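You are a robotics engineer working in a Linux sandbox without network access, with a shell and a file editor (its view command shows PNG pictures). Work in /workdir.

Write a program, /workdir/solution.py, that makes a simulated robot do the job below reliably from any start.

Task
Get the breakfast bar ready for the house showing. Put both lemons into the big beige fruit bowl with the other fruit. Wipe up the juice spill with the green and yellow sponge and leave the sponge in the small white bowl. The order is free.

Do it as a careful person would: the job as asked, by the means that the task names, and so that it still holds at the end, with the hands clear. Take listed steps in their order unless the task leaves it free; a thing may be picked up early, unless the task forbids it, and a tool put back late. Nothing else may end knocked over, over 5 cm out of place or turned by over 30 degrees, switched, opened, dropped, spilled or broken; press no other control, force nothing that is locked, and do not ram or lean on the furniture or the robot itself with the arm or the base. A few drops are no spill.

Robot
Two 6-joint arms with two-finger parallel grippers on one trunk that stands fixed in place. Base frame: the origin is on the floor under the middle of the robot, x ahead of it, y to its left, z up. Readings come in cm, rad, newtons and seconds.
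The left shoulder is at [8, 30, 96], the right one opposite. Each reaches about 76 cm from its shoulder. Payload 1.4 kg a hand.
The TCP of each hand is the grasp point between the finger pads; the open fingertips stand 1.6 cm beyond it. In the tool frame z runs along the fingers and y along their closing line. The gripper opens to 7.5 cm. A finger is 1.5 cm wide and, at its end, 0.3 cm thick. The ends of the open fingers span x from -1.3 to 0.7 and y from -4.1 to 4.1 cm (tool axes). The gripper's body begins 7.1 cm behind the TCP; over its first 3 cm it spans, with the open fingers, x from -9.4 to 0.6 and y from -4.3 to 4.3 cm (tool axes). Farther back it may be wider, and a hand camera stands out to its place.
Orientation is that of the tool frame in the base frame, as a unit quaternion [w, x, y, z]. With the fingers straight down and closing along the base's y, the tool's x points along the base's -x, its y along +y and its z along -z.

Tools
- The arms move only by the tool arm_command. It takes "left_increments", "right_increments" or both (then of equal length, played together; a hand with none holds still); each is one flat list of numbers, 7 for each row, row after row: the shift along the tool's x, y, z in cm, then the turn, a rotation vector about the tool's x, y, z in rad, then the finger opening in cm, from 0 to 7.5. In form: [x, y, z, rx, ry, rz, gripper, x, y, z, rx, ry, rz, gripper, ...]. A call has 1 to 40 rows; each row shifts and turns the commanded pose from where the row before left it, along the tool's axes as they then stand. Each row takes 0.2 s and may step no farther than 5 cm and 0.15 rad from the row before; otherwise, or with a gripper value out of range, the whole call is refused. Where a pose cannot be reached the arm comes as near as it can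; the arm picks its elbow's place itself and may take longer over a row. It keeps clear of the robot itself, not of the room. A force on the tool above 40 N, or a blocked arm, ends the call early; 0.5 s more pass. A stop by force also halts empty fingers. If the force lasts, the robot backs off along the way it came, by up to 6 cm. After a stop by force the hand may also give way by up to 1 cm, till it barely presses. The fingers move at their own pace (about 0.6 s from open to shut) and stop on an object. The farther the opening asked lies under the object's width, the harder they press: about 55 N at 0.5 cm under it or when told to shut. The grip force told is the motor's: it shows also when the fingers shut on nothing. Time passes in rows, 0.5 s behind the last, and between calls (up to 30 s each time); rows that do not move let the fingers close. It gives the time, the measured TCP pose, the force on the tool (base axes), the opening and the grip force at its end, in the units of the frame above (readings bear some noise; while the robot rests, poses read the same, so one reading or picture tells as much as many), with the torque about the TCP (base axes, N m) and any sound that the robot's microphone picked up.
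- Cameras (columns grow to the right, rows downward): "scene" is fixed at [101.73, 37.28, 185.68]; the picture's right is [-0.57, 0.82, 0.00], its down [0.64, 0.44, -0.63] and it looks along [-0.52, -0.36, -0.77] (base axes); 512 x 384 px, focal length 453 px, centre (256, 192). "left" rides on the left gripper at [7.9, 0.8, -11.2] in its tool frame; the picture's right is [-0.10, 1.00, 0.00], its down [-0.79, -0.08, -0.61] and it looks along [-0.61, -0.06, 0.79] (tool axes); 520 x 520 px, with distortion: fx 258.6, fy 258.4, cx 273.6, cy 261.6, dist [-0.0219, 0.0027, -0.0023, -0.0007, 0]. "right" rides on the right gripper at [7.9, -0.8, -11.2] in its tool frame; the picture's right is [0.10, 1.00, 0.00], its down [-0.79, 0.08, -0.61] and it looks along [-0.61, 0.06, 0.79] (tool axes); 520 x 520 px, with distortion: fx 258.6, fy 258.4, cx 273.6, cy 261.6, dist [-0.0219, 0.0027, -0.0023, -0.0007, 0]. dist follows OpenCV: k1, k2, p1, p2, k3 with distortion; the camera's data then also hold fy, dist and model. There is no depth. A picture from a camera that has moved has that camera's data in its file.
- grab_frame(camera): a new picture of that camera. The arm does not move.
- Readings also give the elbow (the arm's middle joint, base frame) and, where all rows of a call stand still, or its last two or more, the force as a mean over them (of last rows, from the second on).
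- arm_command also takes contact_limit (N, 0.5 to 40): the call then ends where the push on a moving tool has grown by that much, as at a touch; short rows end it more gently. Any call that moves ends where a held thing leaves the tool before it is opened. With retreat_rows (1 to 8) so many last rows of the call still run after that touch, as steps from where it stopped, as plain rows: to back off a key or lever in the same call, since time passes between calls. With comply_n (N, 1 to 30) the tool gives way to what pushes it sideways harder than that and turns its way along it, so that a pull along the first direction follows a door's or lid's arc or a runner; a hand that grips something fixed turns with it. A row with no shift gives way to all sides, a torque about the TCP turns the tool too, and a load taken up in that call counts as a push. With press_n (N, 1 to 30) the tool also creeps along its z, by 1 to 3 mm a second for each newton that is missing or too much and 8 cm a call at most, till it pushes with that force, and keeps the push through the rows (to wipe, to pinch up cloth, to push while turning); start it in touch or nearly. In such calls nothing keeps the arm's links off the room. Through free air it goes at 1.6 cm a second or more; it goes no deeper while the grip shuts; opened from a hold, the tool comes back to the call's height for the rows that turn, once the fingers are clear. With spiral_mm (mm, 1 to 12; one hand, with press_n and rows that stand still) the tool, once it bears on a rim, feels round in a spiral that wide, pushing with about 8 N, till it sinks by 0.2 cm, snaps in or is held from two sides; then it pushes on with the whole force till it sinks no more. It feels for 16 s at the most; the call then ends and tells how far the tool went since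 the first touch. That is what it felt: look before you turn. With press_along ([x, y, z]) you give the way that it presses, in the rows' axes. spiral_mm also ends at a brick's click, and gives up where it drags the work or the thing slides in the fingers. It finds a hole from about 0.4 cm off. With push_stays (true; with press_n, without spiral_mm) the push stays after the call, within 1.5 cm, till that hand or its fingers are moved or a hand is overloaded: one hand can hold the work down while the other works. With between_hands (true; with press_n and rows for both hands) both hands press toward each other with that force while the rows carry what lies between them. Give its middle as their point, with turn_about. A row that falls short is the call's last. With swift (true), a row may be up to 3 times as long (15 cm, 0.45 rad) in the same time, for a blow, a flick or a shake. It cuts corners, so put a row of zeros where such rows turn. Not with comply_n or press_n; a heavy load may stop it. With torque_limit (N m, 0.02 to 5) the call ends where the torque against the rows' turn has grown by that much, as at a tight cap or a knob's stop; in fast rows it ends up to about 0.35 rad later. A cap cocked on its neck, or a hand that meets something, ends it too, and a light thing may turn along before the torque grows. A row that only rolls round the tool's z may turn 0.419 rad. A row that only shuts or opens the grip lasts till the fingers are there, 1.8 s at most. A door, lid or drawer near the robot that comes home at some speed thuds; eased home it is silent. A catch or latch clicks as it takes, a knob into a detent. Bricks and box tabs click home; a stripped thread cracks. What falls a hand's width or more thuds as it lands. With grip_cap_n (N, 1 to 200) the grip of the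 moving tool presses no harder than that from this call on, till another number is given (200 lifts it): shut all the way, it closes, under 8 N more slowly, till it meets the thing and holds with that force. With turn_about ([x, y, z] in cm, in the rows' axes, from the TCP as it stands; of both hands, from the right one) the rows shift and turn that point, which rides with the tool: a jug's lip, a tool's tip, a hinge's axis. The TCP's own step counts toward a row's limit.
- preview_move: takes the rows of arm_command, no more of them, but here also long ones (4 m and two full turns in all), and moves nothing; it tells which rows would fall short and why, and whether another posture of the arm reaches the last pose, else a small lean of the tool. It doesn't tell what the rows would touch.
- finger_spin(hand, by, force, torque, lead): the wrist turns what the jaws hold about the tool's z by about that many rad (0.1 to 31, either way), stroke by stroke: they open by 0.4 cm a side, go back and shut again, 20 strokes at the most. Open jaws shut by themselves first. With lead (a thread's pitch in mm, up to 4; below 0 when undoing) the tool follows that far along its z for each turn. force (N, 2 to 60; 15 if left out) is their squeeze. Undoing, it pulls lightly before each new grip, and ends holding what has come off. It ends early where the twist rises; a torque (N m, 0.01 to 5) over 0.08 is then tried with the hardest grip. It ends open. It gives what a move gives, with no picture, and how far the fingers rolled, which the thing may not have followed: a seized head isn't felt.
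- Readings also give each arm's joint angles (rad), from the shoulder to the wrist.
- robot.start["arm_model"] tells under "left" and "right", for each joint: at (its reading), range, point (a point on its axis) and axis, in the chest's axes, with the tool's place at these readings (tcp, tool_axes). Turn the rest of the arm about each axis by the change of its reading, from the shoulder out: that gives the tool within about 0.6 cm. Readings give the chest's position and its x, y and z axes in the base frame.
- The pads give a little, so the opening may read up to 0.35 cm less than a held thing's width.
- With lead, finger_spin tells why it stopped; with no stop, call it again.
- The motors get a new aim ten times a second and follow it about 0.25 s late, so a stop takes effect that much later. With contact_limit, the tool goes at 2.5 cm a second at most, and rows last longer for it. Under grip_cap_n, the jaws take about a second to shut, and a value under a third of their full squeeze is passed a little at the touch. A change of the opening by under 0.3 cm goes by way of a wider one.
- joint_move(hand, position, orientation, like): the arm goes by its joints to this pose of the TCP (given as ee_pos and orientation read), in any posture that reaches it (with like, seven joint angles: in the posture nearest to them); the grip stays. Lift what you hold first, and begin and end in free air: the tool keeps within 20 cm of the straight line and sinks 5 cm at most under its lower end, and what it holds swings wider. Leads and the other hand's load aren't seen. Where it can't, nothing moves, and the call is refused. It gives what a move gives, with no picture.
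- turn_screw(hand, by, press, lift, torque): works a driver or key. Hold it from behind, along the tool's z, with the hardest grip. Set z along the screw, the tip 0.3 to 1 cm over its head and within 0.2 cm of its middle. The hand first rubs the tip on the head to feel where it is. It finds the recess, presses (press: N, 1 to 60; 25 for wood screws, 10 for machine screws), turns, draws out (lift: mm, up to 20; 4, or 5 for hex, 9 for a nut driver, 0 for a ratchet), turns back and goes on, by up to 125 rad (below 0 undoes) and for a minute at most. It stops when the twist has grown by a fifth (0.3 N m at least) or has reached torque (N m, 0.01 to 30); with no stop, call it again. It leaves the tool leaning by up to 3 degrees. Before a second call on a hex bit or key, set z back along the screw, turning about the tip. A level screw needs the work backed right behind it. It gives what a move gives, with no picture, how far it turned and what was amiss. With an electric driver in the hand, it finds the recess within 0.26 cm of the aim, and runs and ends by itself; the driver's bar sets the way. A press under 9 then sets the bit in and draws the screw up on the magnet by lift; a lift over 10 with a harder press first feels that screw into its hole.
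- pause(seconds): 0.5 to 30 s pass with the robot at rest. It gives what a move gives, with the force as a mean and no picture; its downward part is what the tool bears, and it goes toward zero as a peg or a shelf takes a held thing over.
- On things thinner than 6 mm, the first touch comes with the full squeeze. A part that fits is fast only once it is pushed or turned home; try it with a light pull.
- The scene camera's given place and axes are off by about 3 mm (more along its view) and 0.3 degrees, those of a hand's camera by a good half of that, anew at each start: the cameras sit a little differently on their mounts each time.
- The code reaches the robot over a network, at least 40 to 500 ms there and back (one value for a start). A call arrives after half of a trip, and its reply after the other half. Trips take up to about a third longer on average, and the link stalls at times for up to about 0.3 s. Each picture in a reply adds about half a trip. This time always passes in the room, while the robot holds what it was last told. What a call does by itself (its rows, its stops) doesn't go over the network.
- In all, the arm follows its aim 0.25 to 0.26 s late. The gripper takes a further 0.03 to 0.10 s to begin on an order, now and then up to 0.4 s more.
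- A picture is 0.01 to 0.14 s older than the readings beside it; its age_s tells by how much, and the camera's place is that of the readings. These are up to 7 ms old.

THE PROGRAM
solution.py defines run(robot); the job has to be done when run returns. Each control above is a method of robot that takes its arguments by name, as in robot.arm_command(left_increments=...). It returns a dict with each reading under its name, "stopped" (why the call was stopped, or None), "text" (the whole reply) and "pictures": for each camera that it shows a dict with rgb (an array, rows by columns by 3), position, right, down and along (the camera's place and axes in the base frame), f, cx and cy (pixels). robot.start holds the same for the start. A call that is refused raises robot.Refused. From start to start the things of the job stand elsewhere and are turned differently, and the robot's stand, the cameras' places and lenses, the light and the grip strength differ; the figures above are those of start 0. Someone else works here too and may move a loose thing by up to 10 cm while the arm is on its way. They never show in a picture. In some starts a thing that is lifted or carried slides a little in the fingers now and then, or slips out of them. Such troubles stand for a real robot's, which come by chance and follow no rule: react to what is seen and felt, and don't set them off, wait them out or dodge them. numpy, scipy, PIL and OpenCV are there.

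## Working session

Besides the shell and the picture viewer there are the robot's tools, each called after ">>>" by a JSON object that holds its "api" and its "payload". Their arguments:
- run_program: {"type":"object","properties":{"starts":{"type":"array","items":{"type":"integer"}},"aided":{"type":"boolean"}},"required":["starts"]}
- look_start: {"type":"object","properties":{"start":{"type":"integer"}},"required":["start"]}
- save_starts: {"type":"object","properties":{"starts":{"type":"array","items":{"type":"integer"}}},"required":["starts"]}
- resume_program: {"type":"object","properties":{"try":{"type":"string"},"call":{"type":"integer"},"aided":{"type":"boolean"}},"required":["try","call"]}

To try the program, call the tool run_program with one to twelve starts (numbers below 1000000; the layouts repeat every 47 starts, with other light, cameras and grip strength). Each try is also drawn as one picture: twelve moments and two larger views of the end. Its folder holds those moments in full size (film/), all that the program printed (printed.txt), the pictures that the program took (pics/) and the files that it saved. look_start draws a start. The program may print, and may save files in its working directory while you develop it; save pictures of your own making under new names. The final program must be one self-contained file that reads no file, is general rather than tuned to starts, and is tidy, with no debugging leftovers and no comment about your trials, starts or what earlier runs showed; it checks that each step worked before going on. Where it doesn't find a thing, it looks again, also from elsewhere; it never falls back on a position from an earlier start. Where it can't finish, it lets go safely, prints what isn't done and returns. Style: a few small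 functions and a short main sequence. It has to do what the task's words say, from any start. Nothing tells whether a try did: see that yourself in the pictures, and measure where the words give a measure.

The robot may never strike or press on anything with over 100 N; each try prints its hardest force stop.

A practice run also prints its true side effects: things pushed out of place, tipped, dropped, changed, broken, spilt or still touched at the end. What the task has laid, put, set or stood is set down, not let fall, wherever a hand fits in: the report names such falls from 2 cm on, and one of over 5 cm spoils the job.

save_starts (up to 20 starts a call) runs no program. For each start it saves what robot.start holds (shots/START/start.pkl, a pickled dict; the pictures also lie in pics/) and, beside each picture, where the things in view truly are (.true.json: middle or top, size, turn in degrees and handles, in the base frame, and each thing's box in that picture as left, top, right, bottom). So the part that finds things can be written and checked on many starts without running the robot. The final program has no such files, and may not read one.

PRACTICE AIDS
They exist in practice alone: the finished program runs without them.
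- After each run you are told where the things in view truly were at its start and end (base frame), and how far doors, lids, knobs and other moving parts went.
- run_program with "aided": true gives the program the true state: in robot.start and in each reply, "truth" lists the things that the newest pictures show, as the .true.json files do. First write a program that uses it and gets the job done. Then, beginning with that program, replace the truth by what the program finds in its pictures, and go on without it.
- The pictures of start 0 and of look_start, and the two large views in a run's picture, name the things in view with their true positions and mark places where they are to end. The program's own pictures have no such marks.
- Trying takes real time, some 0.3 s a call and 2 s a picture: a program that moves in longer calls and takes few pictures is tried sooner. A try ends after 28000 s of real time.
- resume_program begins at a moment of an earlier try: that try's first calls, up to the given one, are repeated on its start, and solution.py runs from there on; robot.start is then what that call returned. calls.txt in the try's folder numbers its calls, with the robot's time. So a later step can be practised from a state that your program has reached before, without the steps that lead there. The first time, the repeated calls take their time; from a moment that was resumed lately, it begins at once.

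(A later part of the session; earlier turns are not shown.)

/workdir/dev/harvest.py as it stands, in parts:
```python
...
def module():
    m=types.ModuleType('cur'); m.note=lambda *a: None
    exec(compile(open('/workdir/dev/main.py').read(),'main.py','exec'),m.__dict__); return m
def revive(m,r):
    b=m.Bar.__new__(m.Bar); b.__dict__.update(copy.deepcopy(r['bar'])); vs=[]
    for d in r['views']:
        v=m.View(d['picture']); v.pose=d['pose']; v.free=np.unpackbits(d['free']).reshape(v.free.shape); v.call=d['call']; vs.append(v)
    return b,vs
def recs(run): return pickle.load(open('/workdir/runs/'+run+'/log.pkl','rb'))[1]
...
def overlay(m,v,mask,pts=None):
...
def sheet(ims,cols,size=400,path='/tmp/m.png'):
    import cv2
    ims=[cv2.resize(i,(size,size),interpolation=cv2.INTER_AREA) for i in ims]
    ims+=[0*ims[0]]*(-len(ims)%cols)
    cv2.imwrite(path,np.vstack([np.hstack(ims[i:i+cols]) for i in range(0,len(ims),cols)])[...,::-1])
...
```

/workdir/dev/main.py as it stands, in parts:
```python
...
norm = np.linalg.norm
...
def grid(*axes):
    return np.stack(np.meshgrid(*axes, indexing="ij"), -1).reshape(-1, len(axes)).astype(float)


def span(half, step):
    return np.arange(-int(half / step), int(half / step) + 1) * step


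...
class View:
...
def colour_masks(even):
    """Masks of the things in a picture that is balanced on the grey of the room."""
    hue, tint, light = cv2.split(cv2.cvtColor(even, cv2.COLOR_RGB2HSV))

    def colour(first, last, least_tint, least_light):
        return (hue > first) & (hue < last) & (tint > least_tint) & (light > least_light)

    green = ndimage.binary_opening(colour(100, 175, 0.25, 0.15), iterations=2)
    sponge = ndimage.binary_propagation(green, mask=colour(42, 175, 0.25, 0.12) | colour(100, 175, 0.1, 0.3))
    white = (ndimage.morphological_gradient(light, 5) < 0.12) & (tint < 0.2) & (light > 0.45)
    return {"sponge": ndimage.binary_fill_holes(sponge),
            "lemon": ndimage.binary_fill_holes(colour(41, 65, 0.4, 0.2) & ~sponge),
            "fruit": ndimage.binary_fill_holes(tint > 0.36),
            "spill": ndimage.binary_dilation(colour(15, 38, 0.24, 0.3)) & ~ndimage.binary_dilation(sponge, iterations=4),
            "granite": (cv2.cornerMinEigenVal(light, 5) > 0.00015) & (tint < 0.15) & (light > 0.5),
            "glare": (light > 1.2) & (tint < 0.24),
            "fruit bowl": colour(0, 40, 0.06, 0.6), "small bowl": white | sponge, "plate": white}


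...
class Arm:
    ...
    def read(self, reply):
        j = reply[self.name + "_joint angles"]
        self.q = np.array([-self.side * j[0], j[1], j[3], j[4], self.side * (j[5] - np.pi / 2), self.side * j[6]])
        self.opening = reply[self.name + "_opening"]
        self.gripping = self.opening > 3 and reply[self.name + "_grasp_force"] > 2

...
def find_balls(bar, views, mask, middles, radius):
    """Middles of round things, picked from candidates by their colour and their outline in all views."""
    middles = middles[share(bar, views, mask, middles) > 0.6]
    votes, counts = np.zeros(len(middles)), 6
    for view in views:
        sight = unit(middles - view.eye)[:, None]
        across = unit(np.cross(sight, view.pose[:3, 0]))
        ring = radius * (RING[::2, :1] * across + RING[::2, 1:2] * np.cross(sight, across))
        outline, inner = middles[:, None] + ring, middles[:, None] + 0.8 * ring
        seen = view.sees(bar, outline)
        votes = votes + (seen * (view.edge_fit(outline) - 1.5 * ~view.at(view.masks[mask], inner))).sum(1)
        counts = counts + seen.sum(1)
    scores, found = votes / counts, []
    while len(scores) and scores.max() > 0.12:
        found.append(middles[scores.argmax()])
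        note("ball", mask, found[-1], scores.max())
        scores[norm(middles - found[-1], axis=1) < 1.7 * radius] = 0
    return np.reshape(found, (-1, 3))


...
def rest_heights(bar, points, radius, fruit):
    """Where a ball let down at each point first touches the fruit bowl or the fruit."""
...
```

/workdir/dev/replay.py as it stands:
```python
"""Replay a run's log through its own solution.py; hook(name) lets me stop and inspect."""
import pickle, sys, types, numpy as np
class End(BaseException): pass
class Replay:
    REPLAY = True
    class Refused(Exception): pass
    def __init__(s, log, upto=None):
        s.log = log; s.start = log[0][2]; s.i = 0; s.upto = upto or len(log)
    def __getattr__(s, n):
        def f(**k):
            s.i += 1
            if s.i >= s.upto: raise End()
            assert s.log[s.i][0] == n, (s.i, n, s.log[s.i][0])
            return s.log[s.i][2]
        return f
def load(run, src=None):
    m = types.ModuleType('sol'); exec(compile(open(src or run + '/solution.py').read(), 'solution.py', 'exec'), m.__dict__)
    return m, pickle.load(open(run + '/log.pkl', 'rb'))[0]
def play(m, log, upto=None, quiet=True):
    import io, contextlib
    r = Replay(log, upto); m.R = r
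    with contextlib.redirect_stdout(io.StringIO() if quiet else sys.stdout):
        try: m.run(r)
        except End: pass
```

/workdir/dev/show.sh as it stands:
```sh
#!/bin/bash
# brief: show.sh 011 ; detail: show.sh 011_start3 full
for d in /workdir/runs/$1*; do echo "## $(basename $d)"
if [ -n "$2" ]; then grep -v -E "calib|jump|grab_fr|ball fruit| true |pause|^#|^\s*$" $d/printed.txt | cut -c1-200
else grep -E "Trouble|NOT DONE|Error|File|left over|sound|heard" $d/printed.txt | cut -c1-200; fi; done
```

>>> {"api": "run_program", "payload": {"starts": [55,56,57,59,63,64,65,66,94,97]}}

```text
start 55: the program ran to its end; ended at 395 s after 164 calls; force stops 0; side effects: none; picture: runs/014_start55/film.png
truly, at the start (base frame, cm): lemon middle [45.2, 33.7, 96.2], turned 63.0 degrees; fruit bowl middle [57.0, 1.0, 100.5], turned 90.0 degrees; lemon middle [54.5, 31.8, 95.8], turned 140.0 degrees; sponge middle [37.0, -23.9, 94.1]; cereal bowl middle [49.7, -51.8, 95.9], turned -141.0 degrees; side plate middle [51.0, 31.0, 93.5], turned 90.0 degrees
truly, at the end (base frame, cm): lemon middle [46.6, 8.5, 104.1], turned 43.0 degrees; fruit bowl middle [57.0, 1.0, 100.5], turned 90.0 degrees; lemon middle [45.0, -0.3, 103.0], turned 131.0 degrees; sponge middle [49.6, -51.9, 96.5]; cereal bowl middle [49.7, -51.8, 95.9], turned -141.0 degrees; side plate middle [51.0, 31.0, 93.5], turned 90.0 degrees; orange middle [53.1, 10.3, 101.6], turned -49.0 degrees; orange middle [49.2, -5.6, 101.8], turned 21.0 degrees; apple middle [49.4, 3.8, 100.0], turned -152.0 degrees; apple middle [57.9, -6.9, 99.6], turned -100.0 degrees; orange middle [56.0, 5.4, 97.7], turned 89.0 degrees; orange middle [53.5, -1.6, 97.5], turned 132.0 degrees

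start 56: the program ran to its end; ended at 402 s after 169 calls; force stops 0; side effects: none; picture: runs/014_start56/film.png
truly, at the start (base frame, cm): lemon middle [50.2, 33.7, 96.2], turned 63.0 degrees; fruit bowl middle [62.0, 1.0, 100.5], turned 90.0 degrees; lemon middle [59.5, 31.8, 95.8], turned 140.0 degrees; sponge middle [48.9, -25.3, 94.1]; cereal bowl middle [47.9, -48.3, 95.9], turned 119.0 degrees; side plate middle [56.0, 31.0, 93.5], turned 90.0 degrees; orange middle [54.2, -5.5, 101.8], turned 22.0 degrees; orange middle [58.5, -1.5, 97.5], turned 132.0 degrees; apple middle [62.9, -6.9, 99.6], turned -100.0 degrees; apple middle [54.3, 3.7, 100.0], turned -152.0 degrees; orange middle [60.9, 5.4, 97.7], turned 90.0 degrees; orange middle [65.8, -0.6, 97.6], turned 167.0 degrees
truly, at the end (base frame, cm): lemon middle [51.5, 8.5, 104.2], turned 35.0 degrees; fruit bowl middle [62.0, 1.0, 100.5], turned 90.0 degrees; lemon middle [50.0, -0.3, 103.0], turned 127.0 degrees; sponge middle [48.1, -48.2, 96.5]; cereal bowl middle [47.9, -48.3, 95.9], turned 119.0 degrees; side plate middle [56.0, 31.0, 93.5], turned 90.0 degrees; orange middle [58.0, 10.2, 101.6], turned -50.0 degrees; orange middle [54.2, -5.5, 101.7], turned 22.0 degrees; apple middle [54.4, 3.8, 100.0], turned -153.0 degrees

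start 57: the program ran to its end; ended at 413 s after 160 calls; force stops 0; side effects: none; picture: runs/014_start57/film.png
truly, at the start (base frame, cm): lemon middle [45.2, 53.7, 96.2], turned 63.0 degrees; fruit bowl middle [57.0, 21.0, 100.5], turned 90.0 degrees; lemon middle [54.5, 51.8, 95.8], turned 140.0 degrees; sponge middle [45.2, -6.9, 94.1]; cereal bowl middle [53.8, -30.0, 95.9], turned 133.0 degrees; side plate middle [51.0, 51.0, 93.5], turned 90.0 degrees; orange middle [52.8, 30.1, 101.6], turned -53.0 degrees; apple middle [49.3, 23.7, 100.0], turned -152.0 degrees; orange middle [55.9, 25.4, 97.7], turned 90.0 degrees
truly, at the end (base frame, cm): lemon middle [56.6, 21.1, 102.5], turned 94.0 degrees; fruit bowl middle [57.0, 21.0, 100.5], turned 90.0 degrees; lemon middle [44.5, 24.3, 105.1], turned 120.0 degrees; sponge middle [53.9, -30.1, 96.5]; cereal bowl middle [53.8, -30.0, 95.9], turned 133.0 degrees; orange middle [52.9, 30.1, 101.6], turned -53.0 degrees; apple middle [49.3, 23.7, 100.0], turned -152.0 degrees; orange middle [49.1, 14.5, 101.8], turned 22.0 degrees; orange middle [55.9, 25.4, 97.7], turned 90.0 degrees; side plate middle [51.0, 51.0, 93.5], turned 90.0 degrees; orange middle [53.5, 18.5, 97.5], turned 132.0 degrees; apple middle [63.0, 26.3, 99.4], turned -51.0 degrees; orange middle [60.8, 19.4, 97.6], turned 167.0 degrees; apple middle [57.9, 13.1, 99.6], turned -100.0 degrees

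start 59: the program ran to its end; ended at 368 s after 166 calls; force stops 0; side effects: none; picture: runs/014_start59/film.png
truly, at the start (base frame, cm): lemon middle [45.2, 43.7, 96.2], turned 63.0 degrees; fruit bowl middle [57.0, 11.0, 100.5], turned 90.0 degrees; lemon middle [54.5, 41.8, 95.8], turned 140.0 degrees; sponge middle [41.0, -13.4, 94.1]; cereal bowl middle [59.0, -33.6, 95.9], turned -47.0 degrees; side plate middle [51.0, 41.0, 93.5], turned 90.0 degrees; orange middle [52.8, 20.1, 101.6], turned -53.0 degrees; apple middle [49.3, 13.7, 100.0], turned -152.0 degrees
truly, at the end (base frame, cm): lemon middle [57.4, 15.6, 103.7], turned 129.0 degrees; fruit bowl middle [57.0, 11.0, 100.5], turned 90.0 degrees; lemon middle [44.5, 13.3, 104.9], turned 85.0 degrees; sponge middle [59.0, -33.7, 96.5]; cereal bowl middle [59.0, -33.6, 95.9], turned -47.0 degrees; side plate middle [51.0, 41.0, 93.5], turned 90.0 degrees; orange middle [52.9, 20.1, 101.6], turned -53.0 degrees; apple middle [49.3, 13.7, 100.0], turned -152.0 degrees; orange middle [55.9, 15.4, 97.7], turned 90.0 degrees; orange middle [49.1, 4.5, 101.8], turned 22.0 degrees; orange middle [53.5, 8.5, 97.5], turned 132.0 degrees; apple middle [63.0, 16.3, 99.4], turned -51.0 degrees; orange middle [60.8, 9.4, 97.6], turned 167.0 degrees

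start 63: the program ran to its end; ended at 364 s after 159 calls; force stops 0; side effects: none; picture: runs/014_start63/film.png
truly, at the start (base frame, cm): lemon middle [45.2, 43.7, 96.2], turned 63.0 degrees; fruit bowl middle [57.0, 11.0, 100.5], turned 90.0 degrees; lemon middle [54.5, 41.8, 95.8], turned 140.0 degrees; sponge middle [37.1, -19.7, 94.1]; cereal bowl middle [55.4, -36.6, 95.9], turned 82.0 degrees; side plate middle [51.0, 41.0, 93.5], turned 90.0 degrees; orange middle [52.8, 20.1, 101.6], turned -53.0 degrees; apple middle [49.3, 13.7, 100.0], turned -152.0 degrees
truly, at the end (base frame, cm): lemon middle [46.7, 18.4, 104.5], turned 32.0 degrees; fruit bowl middle [57.0, 11.0, 100.5], turned 90.0 degrees; lemon middle [58.7, 12.3, 102.7], turned 97.0 degrees; sponge middle [55.5, -36.5, 96.5]; cereal bowl middle [55.4, -36.6, 95.9], turned 82.0 degrees; side plate middle [51.0, 41.0, 93.5], turned 90.0 degrees; orange middle [53.0, 20.2, 101.6], turned -52.0 degrees; apple middle [49.4, 13.8, 100.0], turned -153.0 degrees; orange middle [56.0, 15.4, 97.7], turned 90.0 degrees; orange middle [49.1, 4.5, 101.8], turned 22.0 degrees; orange middle [53.5, 8.5, 97.5], turned 132.0 degrees; apple middle [63.0, 16.3, 99.4], turned -50.0 degrees; orange middle [60.8, 9.4, 97.6], turned 167.0 degrees; apple middle [57.9, 3.1, 99.6], turned -100.0 degrees

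start 64: the program ran to its end; ended at 404 s after 160 calls; force stops 0; side effects: none; picture: runs/014_start64/film.png
truly, at the start (base frame, cm): lemon middle [45.2, 43.7, 96.2], turned 63.0 degrees; fruit bowl middle [57.0, 11.0, 100.5], turned 90.0 degrees; lemon middle [54.5, 41.8, 95.8], turned 140.0 degrees; sponge middle [41.0, -15.1, 94.1]; cereal bowl middle [49.1, -39.8, 95.9], turned -154.0 degrees; side plate middle [51.0, 41.0, 93.5], turned 90.0 degrees; orange middle [52.8, 20.1, 101.6], turned -53.0 degrees; apple middle [49.3, 13.7, 100.0], turned -152.0 degrees
truly, at the end (base frame, cm): lemon middle [46.5, 18.3, 104.3], turned 48.0 degrees; fruit bowl middle [57.0, 11.0, 100.5], turned 90.0 degrees; lemon middle [57.6, 15.8, 103.7], turned 81.0 degrees; sponge middle [49.3, -39.9, 96.6]; cereal bowl middle [49.1, -39.8, 95.9], turned -154.0 degrees; side plate middle [51.0, 41.0, 93.5], turned 90.0 degrees; orange middle [52.9, 20.2, 101.6], turned -52.0 degrees; apple middle [49.3, 13.8, 100.0], turned -152.0 degrees; orange middle [56.0, 15.4, 97.7], turned 90.0 degrees; orange middle [49.2, 4.5, 101.8], turned 22.0 degrees; orange middle [53.5, 8.4, 97.5], turned 132.0 degrees; apple middle [63.0, 16.3, 99.4], turned -51.0 degrees; orange middle [60.8, 9.4, 97.6], turned 167.0 degrees; apple middle [57.9, 3.1, 99.6], turned -100.0 degrees

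start 65: the program ran to its end; ended at 1444 s after 488 calls; force stops 0; side effects: none; picture: runs/014_start65/film.png
truly, at the start (base frame, cm): lemon middle [45.2, 33.7, 96.2], turned 63.0 degrees; fruit bowl middle [57.0, 1.0, 100.5], turned 90.0 degrees; lemon middle [54.5, 31.8, 95.8], turned 140.0 degrees; sponge middle [35.8, -22.8, 94.1]; cereal bowl middle [46.7, -45.1, 95.9], turned 124.0 degrees; side plate middle [51.0, 31.0, 93.5], turned 90.0 degrees; orange middle [52.8, 10.1, 101.6], turned -53.0 degrees
truly, at the end (base frame, cm): lemon middle [45.3, -0.8, 102.7], turned -18.0 degrees; fruit bowl middle [57.0, 1.0, 100.5], turned 90.0 degrees; lemon middle [44.7, 4.6, 104.9], turned 142.0 degrees; sponge middle [46.7, -45.2, 96.5]; cereal bowl middle [46.7, -45.1, 95.9], turned 124.0 degrees; side plate middle [51.0, 31.0, 93.5], turned 90.0 degrees; orange middle [52.9, 10.2, 101.6], turned -52.0 degrees; orange middle [49.5, -5.8, 101.8], turned 22.0 degrees; apple middle [49.5, 3.8, 100.0], turned -153.0 degrees; apple middle [58.0, -6.9, 99.6], turned -101.0 degrees; orange middle [56.0, 5.4, 97.7], turned 90.0 degrees; orange middle [53.5, -1.6, 97.5], turned 133.0 degrees

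start 66: the program ran to its end; ended at 397 s after 163 calls; force stops 0; side effects: none; picture: runs/014_start66/film.png
truly, at the start (base frame, cm): lemon middle [55.2, 28.7, 96.2], turned 63.0 degrees; fruit bowl middle [67.0, -4.0, 100.5], turned 90.0 degrees; lemon middle [64.5, 26.8, 95.8], turned 140.0 degrees; sponge middle [49.0, -29.7, 94.1]; cereal bowl middle [51.9, -48.5, 95.9], turned -135.0 degrees; side plate middle [61.0, 26.0, 93.5], turned 90.0 degrees; orange middle [59.2, -10.5, 101.8], turned 22.0 degrees; orange middle [63.5, -6.5, 97.5], turned 132.0 degrees; apple middle [59.3, -1.3, 100.0], turned -152.0 degrees; orange middle [62.8, 5.1, 101.6], turned -53.0 degrees; apple middle [67.9, -11.9, 99.6], turned -100.0 degrees
truly, at the end (base frame, cm): lemon middle [54.6, -0.3, 104.6], turned 11.0 degrees; fruit bowl middle [67.0, -4.0, 100.5], turned 90.0 degrees; lemon middle [54.8, -6.9, 105.5], turned -167.0 degrees; sponge middle [52.0, -48.4, 96.5]; cereal bowl middle [51.9, -48.5, 95.9], turned -135.0 degrees; side plate middle [61.0, 26.0, 93.5], turned 90.0 degrees; orange middle [59.2, -10.5, 101.7], turned 22.0 degrees

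start 94: the program ran to its end; ended at 393 s after 168 calls; force stops 0; side effects: none; picture: runs/014_start94/film.png
truly, at the start (base frame, cm): lemon middle [55.2, 33.7, 96.2], turned 63.0 degrees; fruit bowl middle [67.0, 1.0, 100.5], turned 90.0 degrees; lemon middle [64.5, 31.8, 95.8], turned 140.0 degrees; sponge middle [48.1, -26.6, 94.1]; cereal bowl middle [54.6, -41.9, 95.9], turned -106.0 degrees; side plate middle [61.0, 31.0, 93.5], turned 90.0 degrees; orange middle [59.2, -5.5, 101.8], turned 22.0 degrees; orange middle [62.8, 10.1, 101.6], turned -53.0 degrees; apple middle [59.3, 3.7, 100.0], turned -152.0 degrees; orange middle [65.9, 5.4, 97.7], turned 90.0 degrees; orange middle [63.5, -1.5, 97.5], turned 132.0 degrees
truly, at the end (base frame, cm): lemon middle [54.8, -0.8, 103.2], turned 47.0 degrees; fruit bowl middle [67.0, 1.0, 100.5], turned 90.0 degrees; lemon middle [57.1, 7.9, 104.8], turned 79.0 degrees; sponge middle [54.6, -41.9, 96.5]; cereal bowl middle [54.6, -41.9, 95.9], turned -106.0 degrees; side plate middle [61.0, 31.0, 93.5], turned 90.0 degrees; orange middle [62.9, 10.1, 101.6], turned -53.0 degrees; orange middle [59.3, -5.6, 101.7], turned 21.0 degrees

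start 97: the program ran to its end; ended at 397 s after 159 calls; force stops 0; side effects: none; picture: runs/014_start97/film.png
truly, at the start (base frame, cm): lemon middle [60.2, 33.7, 96.2], turned 63.0 degrees; fruit bowl middle [72.0, 1.0, 100.5], turned 90.0 degrees; lemon middle [69.5, 31.8, 95.8], turned 140.0 degrees; sponge middle [53.9, -23.4, 94.1]; cereal bowl middle [61.8, -46.7, 95.9], turned 113.0 degrees; orange middle [64.2, -5.5, 101.8], turned 22.0 degrees; orange middle [68.5, -1.5, 97.5], turned 132.0 degrees; side plate middle [66.0, 31.0, 93.5], turned 90.0 degrees; apple middle [72.9, -6.9, 99.6], turned -100.0 degrees; apple middle [64.3, 3.7, 100.0], turned -152.0 degrees
truly, at the end (base frame, cm): lemon middle [61.7, 7.8, 104.7], turned 89.0 degrees; fruit bowl middle [72.0, 1.0, 100.5], turned 90.0 degrees; lemon middle [60.0, -0.3, 103.3], turned 103.0 degrees; sponge middle [62.0, -46.9, 96.6]; cereal bowl middle [61.8, -46.7, 95.9], turned 113.0 degrees; side plate middle [66.0, 31.0, 93.5], turned 90.0 degrees
```

```bash
cd /workdir; dev/show.sh 014 | uniq -c
```

```text
      1 ## 014_start55
      1     left over 0 10 0
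      1 ## 014_start56
      1 Trouble: stopped in row 7 (right hand): the held thing left the tool; the commanded pose is now the measured one
      1 Trouble: stopped in row 2 (right hand): the held thing left the tool; the commanded pose is now the measured one
      1     left over 0 0 0
      1 ## 014_start57
      1     left over 0 0 0
      1 ## 014_start59
      1     left over 0 0 0
      1 ## 014_start63
      1     left over 0 0 0
      1 ## 014_start64
      1     left over 0 0 0
      1 ## 014_start65
      4 Trouble: no lemon is to be seen
      1     left over 0 0 0
      1 ## 014_start66
      1     left over 0 0 0
      1 ## 014_start94
      1     left over 0 0 0
      1 ## 014_start97
      1     left over 0 0 0
```

```bash
cd /workdir; dev/show.sh 014_start65 full | awk '/put_away_lemons/{f=1} /free_hands/{f=0} f' | grep -v -E "look|dish" | cut -c1-180; cat > dev/fview.py <<'E'
import sys; sys.path.insert(0,'/workdir/dev')
from harvest import *
m=module(); run=sys.argv[1]; fn=sys.argv[2]; mask=sys.argv[3]
rs=[r for r in recs(run) if r['fn']==fn]; ims=[]
print([r['bar']['call'] for r in rs])
for i in sys.argv[4:]:
    r=rs[int(i)]; b,vs=revive(m,r)
    ims+=[overlay(m,v,mask,r['fruit'][:,:3] if fn=='find_fruit' else None) for v in vs]
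sheet(ims,min(len(ims),3),460)
E
python dev/fview.py 014_start65 find_fruit lemon 2
```

```text
    ===== put_away_lemons
    ball lemon [46.  33.  96.1] 0.65
    ball lemon [55.  31.  96.1] 0.48
    fit lemon [46.04 33.22 96.24] [ 0.92 -0.11 -0.37] 253 [0.05 0.07 0.13] [ 0.04  0.22  0.14  0.    0.37 -0.11]
    fit lemon [55.09 31.27 95.92] [ 0.84  0.54 -0.08] 211 [0.11 0.15 0.26] [ 0.27  0.07 -0.18 -0.    0.08 -0.43]
    plan 0.18 0.39 [45.85 33.27 96.  ] y [0.12 0.99 0.09] z [ 0.78 -0.04 -0.62] gap 0.73
    fit lemon [46.14 33.3  96.46] [ 0.92 -0.11 -0.37] 106 [0.07 0.11 0.16] [0.   0.08 0.25 0.   0.   0.  ]
    fit lemon [46.14 33.33 96.45] [ 0.93 -0.11 -0.36] 125 [0.07 0.09 0.15] [ 0.    0.02 -0.02  0.   -0.    0.  ]
    hollows [[-9.8, 7.3, 10.9], [-12.0, 3.2, 11.3], [-11.5, -1.5, 10.1], [2.8, 10.5, 9.1], [0.5, 0.0, 10.3], [-3.0, -11.8, 11.2], [10.2, -0.2, 8.3], [7.8, -6.8, 8.4]]
    plan 1.21 2.01 [ 45.11   4.05 104.17] y [ 0.61  0.77 -0.2 ] z [ 0.37 -0.5  -0.79] gap 0.54
    fit lemon [ 43.43   6.36 111.61] [ 0.62 -0.62 -0.47] 103 [0.05 0.11 0.31] [ 0.04 -0.15 -0.3  -0.   -0.11 -0.02]
    hold [-0.22 -0.   -0.17] [ 0.03 -0.15 -0.  ]
    ===== put_away_lemons
    ball lemon [55.  31.5 96.1] 0.61
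    fit lemon [55.13 31.32 95.9 ] [ 0.78  0.63 -0.05] 288 [0.07 0.11 0.17] [ 0.13 -0.18 -0.2   0.    0.06  0.68]
    plan 0.09 0.38 [54.91 31.14 95.77] y [-0.61  0.79 -0.07] z [ 0.38  0.21 -0.9 ] gap 0.69
    fit lemon [55.12 31.33 95.89] [ 0.77  0.63 -0.07] 134 [0.04 0.07 0.11] [-0.    0.01 -0.   -0.    0.01  0.  ]
    fit lemon [55.13 31.33 95.91] [ 0.77  0.63 -0.08] 141 [0.05 0.1  0.14] [ 0.01 -0.01  0.02 -0.    0.01  0.  ]
    hollows [[-9.8, 7.5, 11.1], [-12.0, 3.5, 11.4], [-11.2, -1.5, 9.7], [2.8, 10.5, 9.1], [0.2, 0.0, 10.2], [-3.0, -11.8, 10.9], [10.2, -0.5, 8.3], [2.2, -12.8, 12.4]]
    plan 0.73 1.56 [ 44.86   3.57 103.73] y [ 0.29  0.95 -0.12] z [ 0.42 -0.24 -0.88] gap 1.02
    fit lemon [ 43.1    4.07 110.32] [0.79 0.39 0.47] 164 [0.26 0.41 0.87] [-0.1  -0.74 -1.04  0.   -0.62  0.64]
    ===== put_away_lemons
    ball lemon [ 45.6    4.4  105.39] 0.52
Trouble: no lemon is to be seen
    ===== put_away_lemons
    ball lemon [ 45.2    4.4  104.96] 0.55
Trouble: no lemon is to be seen
    ===== put_away_lemons
    ball lemon [ 45.2    4.4  104.96] 0.54
Trouble: no lemon is to be seen
    ===== put_away_lemons
    ball lemon [ 45.2    4.4  104.96] 0.55
Trouble: no lemon is to be seen
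    ===== put_away_lemons
    ball lemon [ 45.2    4.4  104.96] 0.55
    ball lemon [ 45.6   -0.8  103.31] 0.13
[20, 57, 95, 178, 261, 344, 427]
```

View /tmp/m.png

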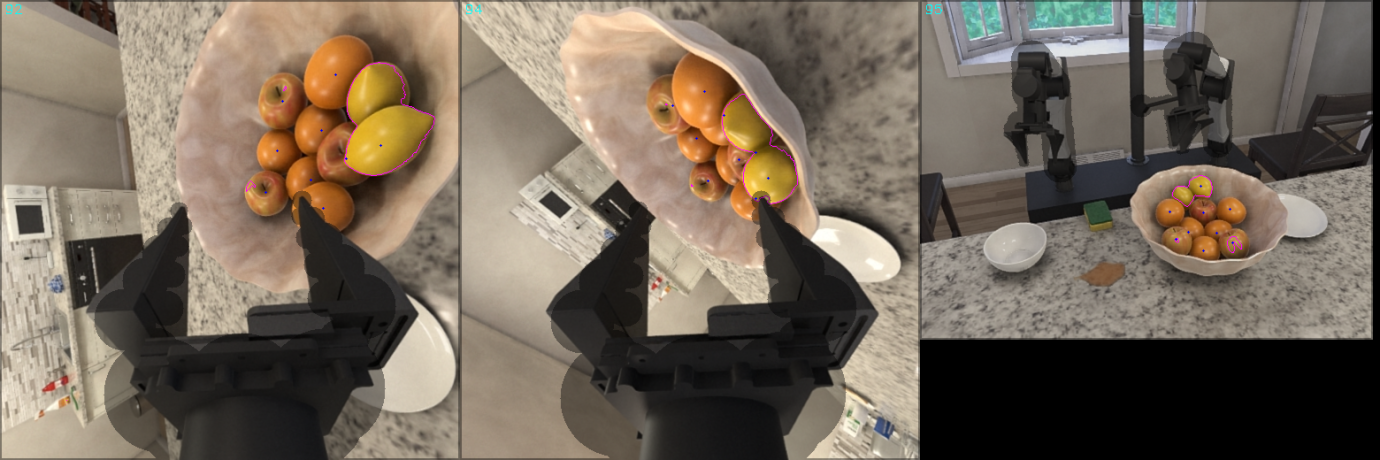

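```bash
cd /workdir; python dev/fview.py 014_start65 find_fruit lemon 1; grep -h "ball lemon" runs/01[34]*/printed.txt | tr -d '[]' | awk '$5>99{print $6}' | sort -n | tr '\n' ' '
```

```text
[20, 57, 95, 178, 261, 344, 427]
0.13 0.21 0.27 0.27 0.28 0.34 0.34 0.35 0.36 0.36 0.37 0.37 0.41 0.42 0.44 0.44 0.44 0.47 0.48 0.49 0.5 0.51 0.51 0.52 0.52 0.52 0.52 0.52 0.53 0.54 0.55 0.55 0.55 0.55 0.55 0.55 0.55 0.55 0.56 0.56 0.57 0.58 0.58 0.58 0.58 0.58 0.59 0.6 0.6 0.61 
```

View /tmp/m.png

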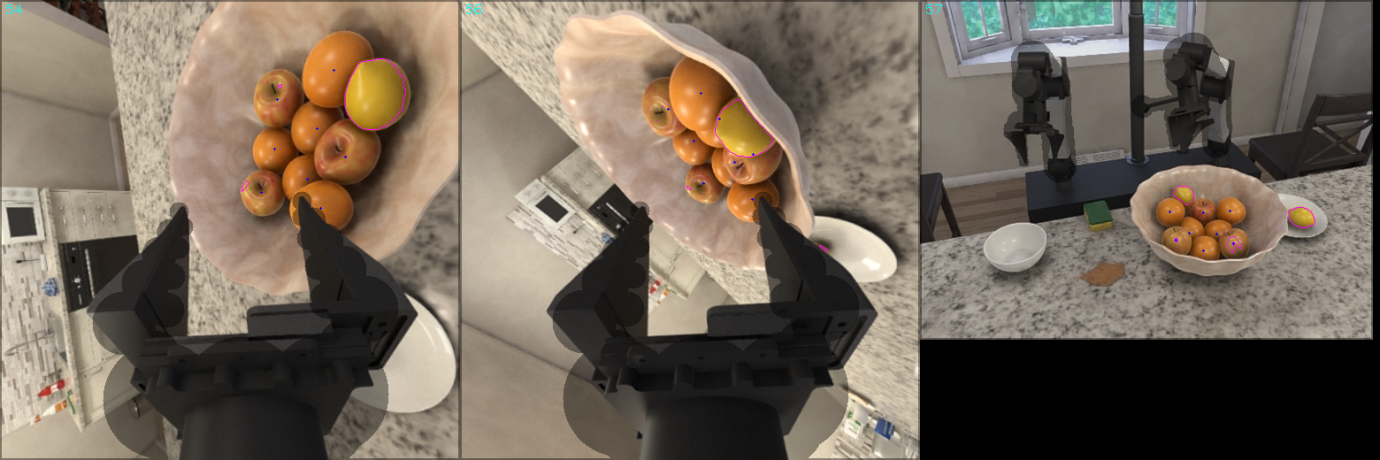

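```bash
cd /workdir; cat > /tmp/f.py <<'E'
import sys; sys.path.insert(0,'/workdir/dev')
from harvest import *
import glob,os
m=module()
src=open('/workdir/dev/main.py').read().replace("scores.max() > 0.12","scores.max() > (-2 if mask=='lemon' else 0.12)").replace('colour(41, 65, 0.4, 0.2)','colour(%s, 65, 0.4, 0.2)'%sys.argv[1])
exec(src,m.__dict__)
N=[]; m.note=lambda *a: N.append(a)
for d in sorted(glob.glob('/workdir/runs/01[134]*')):
    run=os.path.basename(d); out=[]
    for r in [r for r in recs(run) if r['fn']=='find_fruit'][:4]:
        b,vs=revive(m,r); N.clear()
        spots = b.dishes["fruit bowl"] + m.grid(m.span(14, 0.4), m.span(14, 0.4), [0])
        spots = spots[m.norm(spots - b.dishes["fruit bowl"], axis=1) < 14]
        layers = (m.rest_heights(b, spots, m.LEMON_RADIUS, []) + np.arange(-0.5, 12, 0.5)[:, None, None] * m.UP).reshape(-1, 3)
        m.find_balls(b, vs, "lemon", layers[layers[:, 2] < m.TOP + 18], 3.0)
        out.append([round(float(a[3]),2) for a in N[:3]])
    print(run,*out)
E
python /tmp/f.py 41 > /tmp/a.txt & python /tmp/f.py 38 > /tmp/b.txt; wait; paste /tmp/a.txt /tmp/b.txt | column -t -s$'\t'
```

```text
Still running in the background as job /tmp/bash_jobs.1000/911e9f8559a2 (pid 3445).
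```

```bash
cat /tmp/a.txt /tmp/b.txt; top -b -n1 | head -12; ls -la /workdir/runs/014_start65/log.pkl /workdir/runs/014_start66/log.pkl; df -h /workdir | tail -1
```

```text
top - 05:59:51 up  2:49,  0 users,  load average: 1.05, 1.34, 1.21
Tasks: 83 total, 2 running, 81 sleep, 0 d-sleep, 0 stopped, 0 zombie
%Cpu(s): 48.1 us,  9.3 sy,  0.0 ni, 33.3 id,  1.9 wa,  0.0 hi,  0.0 si,  7.4 st 
MiB Mem :   3984.8 total,   1136.6 free,   2945.4 used,     53.9 buff/cache     
MiB Swap:      0.0 total,      0.0 free,      0.0 used.   1039.4 avail Mem 

  PID USER      PR  NI    VIRT    RES    SHR S  %CPU  %MEM     TIME+ COMMAND
 3449 agent     20   0 3306708   2.6g   5388 R  79.6  67.6   9:22.29 python3.13
 3474 agent     20   0    8484   5608   3352 R   4.0   0.1   0:00.06 top
    1 root      10 -10   63064  11744   9176 S   0.0   0.3   0:37.83 process_a+
    2 root      20   0       0      0      0 S   0.0   0.0   0:00.01 kthreadd
    3 root      20   0       0      0      0 S   0.0   0.0   0:00.00 pool_work+
-rw-r--r-- 1 agent agent 189822849 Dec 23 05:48 /workdir/runs/014_start65/log.pkl
-rw-r--r-- 1 agent agent  52789284 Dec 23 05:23 /workdir/runs/014_start66/log.pkl
/dev/vda        252G  3.6G   78G   5% /
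```

```bash
kill -- -$(cat /tmp/bash_jobs.1000/911e9f8559a2/pid); cd /workdir; sed -i 's/1.7 \* radius\] = 0$/1.7 * radius] = -np.inf/' dev/main.py; timeout 400 python /tmp/f.py 41 > /tmp/a.txt & timeout 400 python /tmp/f.py 38 > /tmp/b.txt; wait; paste /tmp/a.txt /tmp/b.txt | tr -d ' ' | column -t -s$'\t'
```

```text
bash: column: command not found
```

```bash
paste /tmp/a.txt /tmp/b.txt | tr -d ' '
```

```text
011_start11[-0.91,-1.2,-1.26][-1.16,-1.19,-1.3][0.49,-0.75,-1.09][0.55,0.37,0.05]	011_start11[-0.72,-1.07,-1.26][-0.77,-1.13,-1.17][0.51,-0.74,-0.78][0.55,0.39,0.08]
011_start13[-1.1,-1.2,-1.21][0.64,-0.17,-0.64][0.35,-0.16,-0.16][0.58,0.58,0.02]	011_start13[-0.81,-1.06,-1.08][0.64,-0.17,-0.44][0.37,-0.08,-0.16][0.6,0.58,0.02]
011_start3[-1.07,-1.11][0.49,-0.47,-0.48][0.42,0.35,-0.11]	011_start3[-0.82,-1.0,-1.12][0.52,-0.47,-0.51][0.42,0.35,-0.08]
011_start7[-1.12,-1.24,-1.29][0.49,-0.51,-0.85][0.5,-0.66,-0.77][0.48,0.39,-0.3]	011_start7[-0.98,-1.05,-1.22][0.5,-0.44,-0.83][0.5,-0.62,-0.74][0.48,0.42,-0.29]
013_start48[-0.77,-1.31][0.59,-0.44,-0.73][0.57,0.41,-0.52]	013_start48[-0.67,-1.06,-1.23][0.59,-0.42,-0.66][0.57,0.44,-0.47]
013_start49[-1.19,-1.2,-1.45][0.59,-0.27,-0.63][0.58,0.47,-0.19]	013_start49[-0.96,-1.02,-1.05][0.59,-0.27,-0.58][0.58,0.47,-0.17]
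013_start51[-1.11,-1.13][0.58,-0.85,-0.88][0.52,0.52,-0.35]	013_start51[-0.87,-0.92,-1.29][0.58,-0.64,-0.85][0.54,0.52,-0.32]
013_start53[-1.12,-1.15,-1.24][0.56,-0.17,-1.14][0.55,0.55,0.25]	013_start53[-0.91,-0.91,-0.99][0.56,-0.14,-1.1][0.55,0.55,0.25]
013_start54[-1.19,-1.22][0.44,-0.26,-0.37][0.44,0.34,-0.02]	013_start54[-1.06,-1.06][0.49,-0.2,-0.33][0.5,0.34,0.01]
013_start61[-1.18,-1.2][0.58,-0.41,-0.49][0.52,0.48,-0.38]	013_start61[-1.01,-1.1,-1.21][0.58,-0.34,-0.48][0.56,0.5,-0.32]
014_start55[-1.02,-1.12,-1.31][0.66,-0.3,-0.45][0.64,0.53,-0.13]	014_start55[-0.92,-0.96,-1.17][0.66,-0.3,-0.43][0.64,0.56,-0.11]
014_start56[-1.12,-1.13,-1.35][0.37,-0.5,-0.61][0.36,0.36,-0.36]	014_start56[-0.84,-1.01,-1.25][0.37,-0.38,-0.61][0.4,0.36,-0.37]
014_start57[-1.07,-1.13,-1.15][0.12,-0.18,-0.63][0.47,0.35,-0.21]	014_start57[-0.84,-1.07,-1.12][0.37,-0.18,-0.53][0.47,0.44,-0.21]
014_start59[-1.0,-1.03,-1.07][0.28,-0.17,-0.79][0.58,0.27,-0.18]	014_start59[-0.84,-0.88,-0.94][0.42,-0.07,-0.75][0.58,0.41,-0.06]
014_start63[-1.07,-1.09,-1.32][0.61,-0.61,-0.62][0.58,0.55,-0.35]	014_start63[-0.79,-0.81,-1.15][0.61,-0.52,-0.55][0.58,0.55,-0.23]
014_start64[-0.99,-1.14][0.6,-0.7,-0.9][0.52,0.42,-0.49]	014_start64[-0.89,-0.94,-1.18][0.6,-0.54,-0.59][0.52,0.5,-0.33]
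014_start65[-1.15,-1.31,-1.32][0.1,-0.76,-0.89][0.52,0.07,-0.33][0.55,0.07,-0.44]	014_start65[-0.83,-0.95,-1.27][0.16,-0.75,-0.86][0.52,0.09,-0.38][0.55,0.15,-0.27]
014_start66[-1.16,-1.22][0.48,-0.94,-1.04][0.41,0.37,0.0]	014_start66[-0.9,-1.02,-1.21][0.49,-0.89,-0.96][0.41,0.37,0.01]
014_start94[-1.05][0.6,-0.61,-0.96][0.5,0.49,-0.41]	014_start94[-0.79,-1.04,-1.27][0.6,-0.58,-0.75][0.5,0.49,-0.37]
014_start97[-1.02,-1.02,-1.27][0.51,-0.76,-0.78][0.55,0.34,-0.7]	014_start97[-0.82,-0.88,-1.29][0.51,-0.62,-0.63][0.55,0.34,-0.6]
```

```bash
cd /workdir; for d in runs/014_start{55,56,57,59,63,64} runs/013_start49; do echo $d; awk '/===== wipe_up_spill/{f=1} f' $d/printed.txt | grep -E "^#[0-9]+ r " | grep -v "o=7\." | sed -E 's/.* o=([0-9.]+) g=([0-9.]+) ?(stopped)?.*/\1:\2\3/' | tr '\n' ' '; echo; done; grep -n -i "grip" dev/b_sponge.py | head -20; grep -E "^#[0-9]+ (r|pause) " runs/005_start5/printed.txt | grep -v "o=7\.[45].* o=7\.[45]" | grep -E "o=[1-6]" | cut -c1-160 | head -12
```

```text
runs/014_start55
4.03:7.3 4.06:6.8 4.06:6.4 4.06:6.9 4.06:6.5 4.06:6.6 4.06:6.6 4.06:7.3 4.06:7.0 4.06:7.3 4.06:6.7 4.06:6.7 4.06:6.8 4.06:6.7 4.06:6.9 4.06:6.7 4.06:6.8 4.06:6.8 4.06:6.8 4.06:6.6 
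runs/014_start56
4.05:6.2 4.11:5.8stopped 4.35:4.9stopped 4.05:5.7 4.05:6.1 4.05:6.1 4.05:5.9 4.05:5.9 4.08:6.8 4.05:5.7 4.05:5.5 4.05:5.2 4.05:5.9 4.05:6.1 4.05:6.0 4.05:5.9 4.05:5.3 4.05:5.2 4.05:5.8 
runs/014_start57
4.17:7.2 4.17:6.4 4.17:6.8 4.17:6.7 4.17:6.6 4.17:7.0 4.17:7.2 4.17:7.2 4.17:6.3 4.17:7.0 4.17:6.7 4.17:6.4 4.17:6.6 4.17:6.9 4.15:6.6 4.15:6.5 4.15:6.4 4.17:7.1 4.17:6.4 4.17:6.8 
runs/014_start59
4.13:7.2 4.1:6.6 4.1:6.8 4.1:6.6 4.1:6.7 4.1:7.1 4.13:6.9 4.13:7.7 4.1:6.9 4.1:6.2 4.1:6.5 4.1:7.0 4.1:6.7 4.1:7.2 4.1:6.7 4.1:6.6 4.1:6.5 4.1:6.5 4.1:6.7 
runs/014_start63
4.11:10.7stopped 4.03:7.5 4.03:7.1 4.03:7.1 4.03:6.9 4.03:6.8 4.05:7.4 4.05:7.9 4.03:7.7 4.03:7.2 4.03:6.6 4.03:6.7 4.03:7.3 4.03:6.9 4.03:7.0 4.03:7.4 4.03:7.2 
runs/014_start64
4.13:7.3 4.13:6.7 4.13:6.9 4.13:7.1 4.13:7.1 4.13:6.9 4.13:7.3 4.13:7.6 4.13:6.6 4.13:6.7 4.13:6.9 4.13:7.1 4.13:7.3 4.13:6.8 4.13:7.1 4.13:6.5 4.13:7.3 4.13:6.6 
runs/013_start49
4.42:6.1stopped 4.28:12.0 3.94:7.1stopped 3.97:6.4 3.92:7.0 4.44:5.6 4.09:7.2 4.08:6.5 4.08:6.3 4.08:6.5 4.07:6.3 4.07:6.2 4.07:6.6 4.07:6.6 4.07:6.7 4.07:6.7 
28:    """Come up to a thing, aim again by the hand camera, grip and lift. Gives its pose in the tool frame."""
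39:    arm.set_grip(4.0, grip_cap_n=30)
55:    i = cheapest(costs[order] + 2 * crowding(gaps, 1), gaps > -0.2, "there is no room to grip a lemon")[0]
98:    arm.set_grip(min(OPEN, arm.opening + 1.2))
102:    arm.set_grip(OPEN)
108:    """Poses of the sponge in the tool frame, for grips across its width with more and more lean."""
145:    i = cheapest(costs + 3 * crowding(gaps, 1), possible, "there is no way to grip the sponge")[0]
153:        raise Trouble("the spill cannot be reached with this grip")
206:    arm.set_grip(OPEN)
```

```bash
cd /workdir; python - <<'E'
import glob,re,numpy as np
for d in sorted(glob.glob('runs/01[134]*')):
    L=[];S=[];H=[]
    lines=open(d+'/printed.txt').read().split('\n')
    for i,l in enumerate(lines):
        m=re.match(r'\s+fit (lemon|sponge) \[([^\]]+)\]',l)
        if m:
            p=np.array(m[2].split(),float)
            if p[2]<(97.5 if m[1]=='lemon' else 95): (L if m[1]=='lemon' else S).append(p)
        m=re.match(r'\s+hold \[([^\]]+)\] \[([^\]]+)\]',l)
        if m: H.append(round(float(np.linalg.norm((np.array(m[1].split(),float)-np.array(m[2].split(),float))[[0,2]])),1))
    L=np.array(L);S=np.array(S)
    print(d[5:], round(max(min(np.linalg.norm(p-L[0]),np.linalg.norm(p-L[1])) for p in L),1), np.ptp(S,axis=0).round(1),H)
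E
grep -h -o -i -E "(sound|heard|thud|click)[^\n]*" runs/01*/printed.txt | sort | uniq -c
```

```text
011_start11 1.8 [0.1 0.4 0.1] [1.0, 0.9, 0.3, 0.1]
011_start13 0.3 [0.  0.1 0.1] [1.3, 1.0, 0.9, 0.3]
011_start3 0.4 [0.3 0.1 0.3] [0.4, 0.3, 0.4, 0.3]
011_start7 0.7 [0.1 0.1 0.1] [0.6, 0.1, 0.4, 0.1]
013_start48 0.3 [0.2 0.2 0.3] [0.0, 0.2, 0.3, 0.1]
013_start49 0.3 [0.2 0.2 0.3] [0.4, 0.0, 0.6, 0.1]
013_start51 0.5 [0.1 0.1 0.2] [0.1, 0.1, 0.3, 0.1]
013_start53 0.3 [0.  0.1 0.2] [0.3, 0.1, 0.4, 0.1]
013_start54 0.3 [0.2 0.  0.1] [0.2, 0.3, 0.0, 0.1]
013_start61 0.3 [0.2 0.2 0.2] [0.1, 0.5, 0.0]
014_start55 0.4 [0.1 0.1 0.3] [0.3, 0.1, 0.2, 0.1]
014_start56 0.3 [0.  0.1 0.1] [0.3, 0.1, 0.2, 0.0]
014_start57 0.3 [0. 0. 0.] [0.1, 0.2, 0.0]
014_start59 0.2 [0.  0.2 0.1] [0.3, 0.2]
014_start63 0.3 [0.1 0.1 0.2] [0.2, 0.0, 0.1]
014_start64 0.4 [0.1 0.1 0.1] [0.2, 0.1]
014_start65 0.3 [0.  0.1 0. ] [0.3, 0.2]
014_start66 0.3 [0.1 0.1 0.3] [0.2, 0.1, 0.3, 0.1]
014_start94 0.2 [0.1 0.2 0.1] [0.2, 0.1, 0.3]
014_start97 0.3 [0.2 0.3 0.2] [0.1, 0.2, 0.2, 0.1]
```

```bash
cd /workdir; for d in runs/01[34]*; do echo $(basename $d) $(grep -m1 "dish fruit" $d/printed.txt | grep -o "\[[^]]*\]" | head -1) $(grep -m2 "fit lemon" $d/printed.txt | sed -E 's/[^[]*(\[[^]]*\]).*/\1/') $(grep -m1 "fit sponge" $d/printed.txt | grep -o "\[[^]]*\]" | head -1); done
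```

```text
013_start48 [65.8 0.8 92.5] [54.02 33.94 96.25] [63.28 31.93 96.04] [ 54.9 -25.5 94.07]
013_start49 [67.2 6.4 92.5] [64.01 36.79 95.9 ] [54.81 38.79 96.14] [ 46.13 -19.65 94.48]
013_start51 [67. 5.8 92.5] [64.56 36.69 95.89] [55.38 38.65 96.19] [ 47.77 -19.57 94.09]
013_start53 [67. 11.6 92.5] [55.19 44.43 96.13] [64.31 42.5 95.84] [ 49.89 -22.08 94.03]
013_start54 [65.6 6. 92.5] [53.94 38.45 96.05] [63.08 36.48 95.72] [ 52.76 -19.08 94.11]
013_start61 [67. 1. 92.5] [64.47 31.65 95.94] [55.4 33.66 96.09] [ 53.58 -24.86 94.19]
014_start55 [58.8 1.8 92.5] [46.83 34.68 96.2 ] [56.03 32.67 96.04] [ 38.15 -23.22 93.96]
014_start56 [61.6 2.2 92.5] [59.52 32.35 95.98] [50.25 34.36 96.22] [ 48.88 -25.01 94.07]
014_start57 [57.2 21.4 92.5] [54.93 51.95 95.96] [45.69 53.93 96.22] [45.45 -6.48 94.05]
014_start59 [57. 10.4 92.5] [54.57 40.92 95.99] [45.41 42.9 96.23] [ 40.92 -14.35 94.13]
014_start63 [56.6 10.6 92.5] [54.18 41.65 95.92] [44.87 43.7 96.2 ] [ 36.56 -20.12 94.04]
014_start64 [56.4 11. 92.5] [45.13 43.76 96.14] [54.31 41.81 95.86] [ 40.52 -15.29 94.11]
014_start65 [57.2 0.8 92.5] [46.06 33.3 96.14] [55.08 31.29 96.02] [ 36.18 -22.81 94.2 ]
014_start66 [68. -3.4 92.5] [55.51 29.05 96.19] [64.76 27.04 95.9 ] [ 49.17 -29.29 93.98]
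014_start94 [67.2 1.6 92.5] [65.04 31.93 95.79] [55.92 33.97 96.11] [ 48.3 -26.26 94.17]
014_start97 [71.4 -0.2 92.5] [60. 33.11 96.18] [69.19 31.15 95.92] [ 53.42 -24.24 94.13]
```

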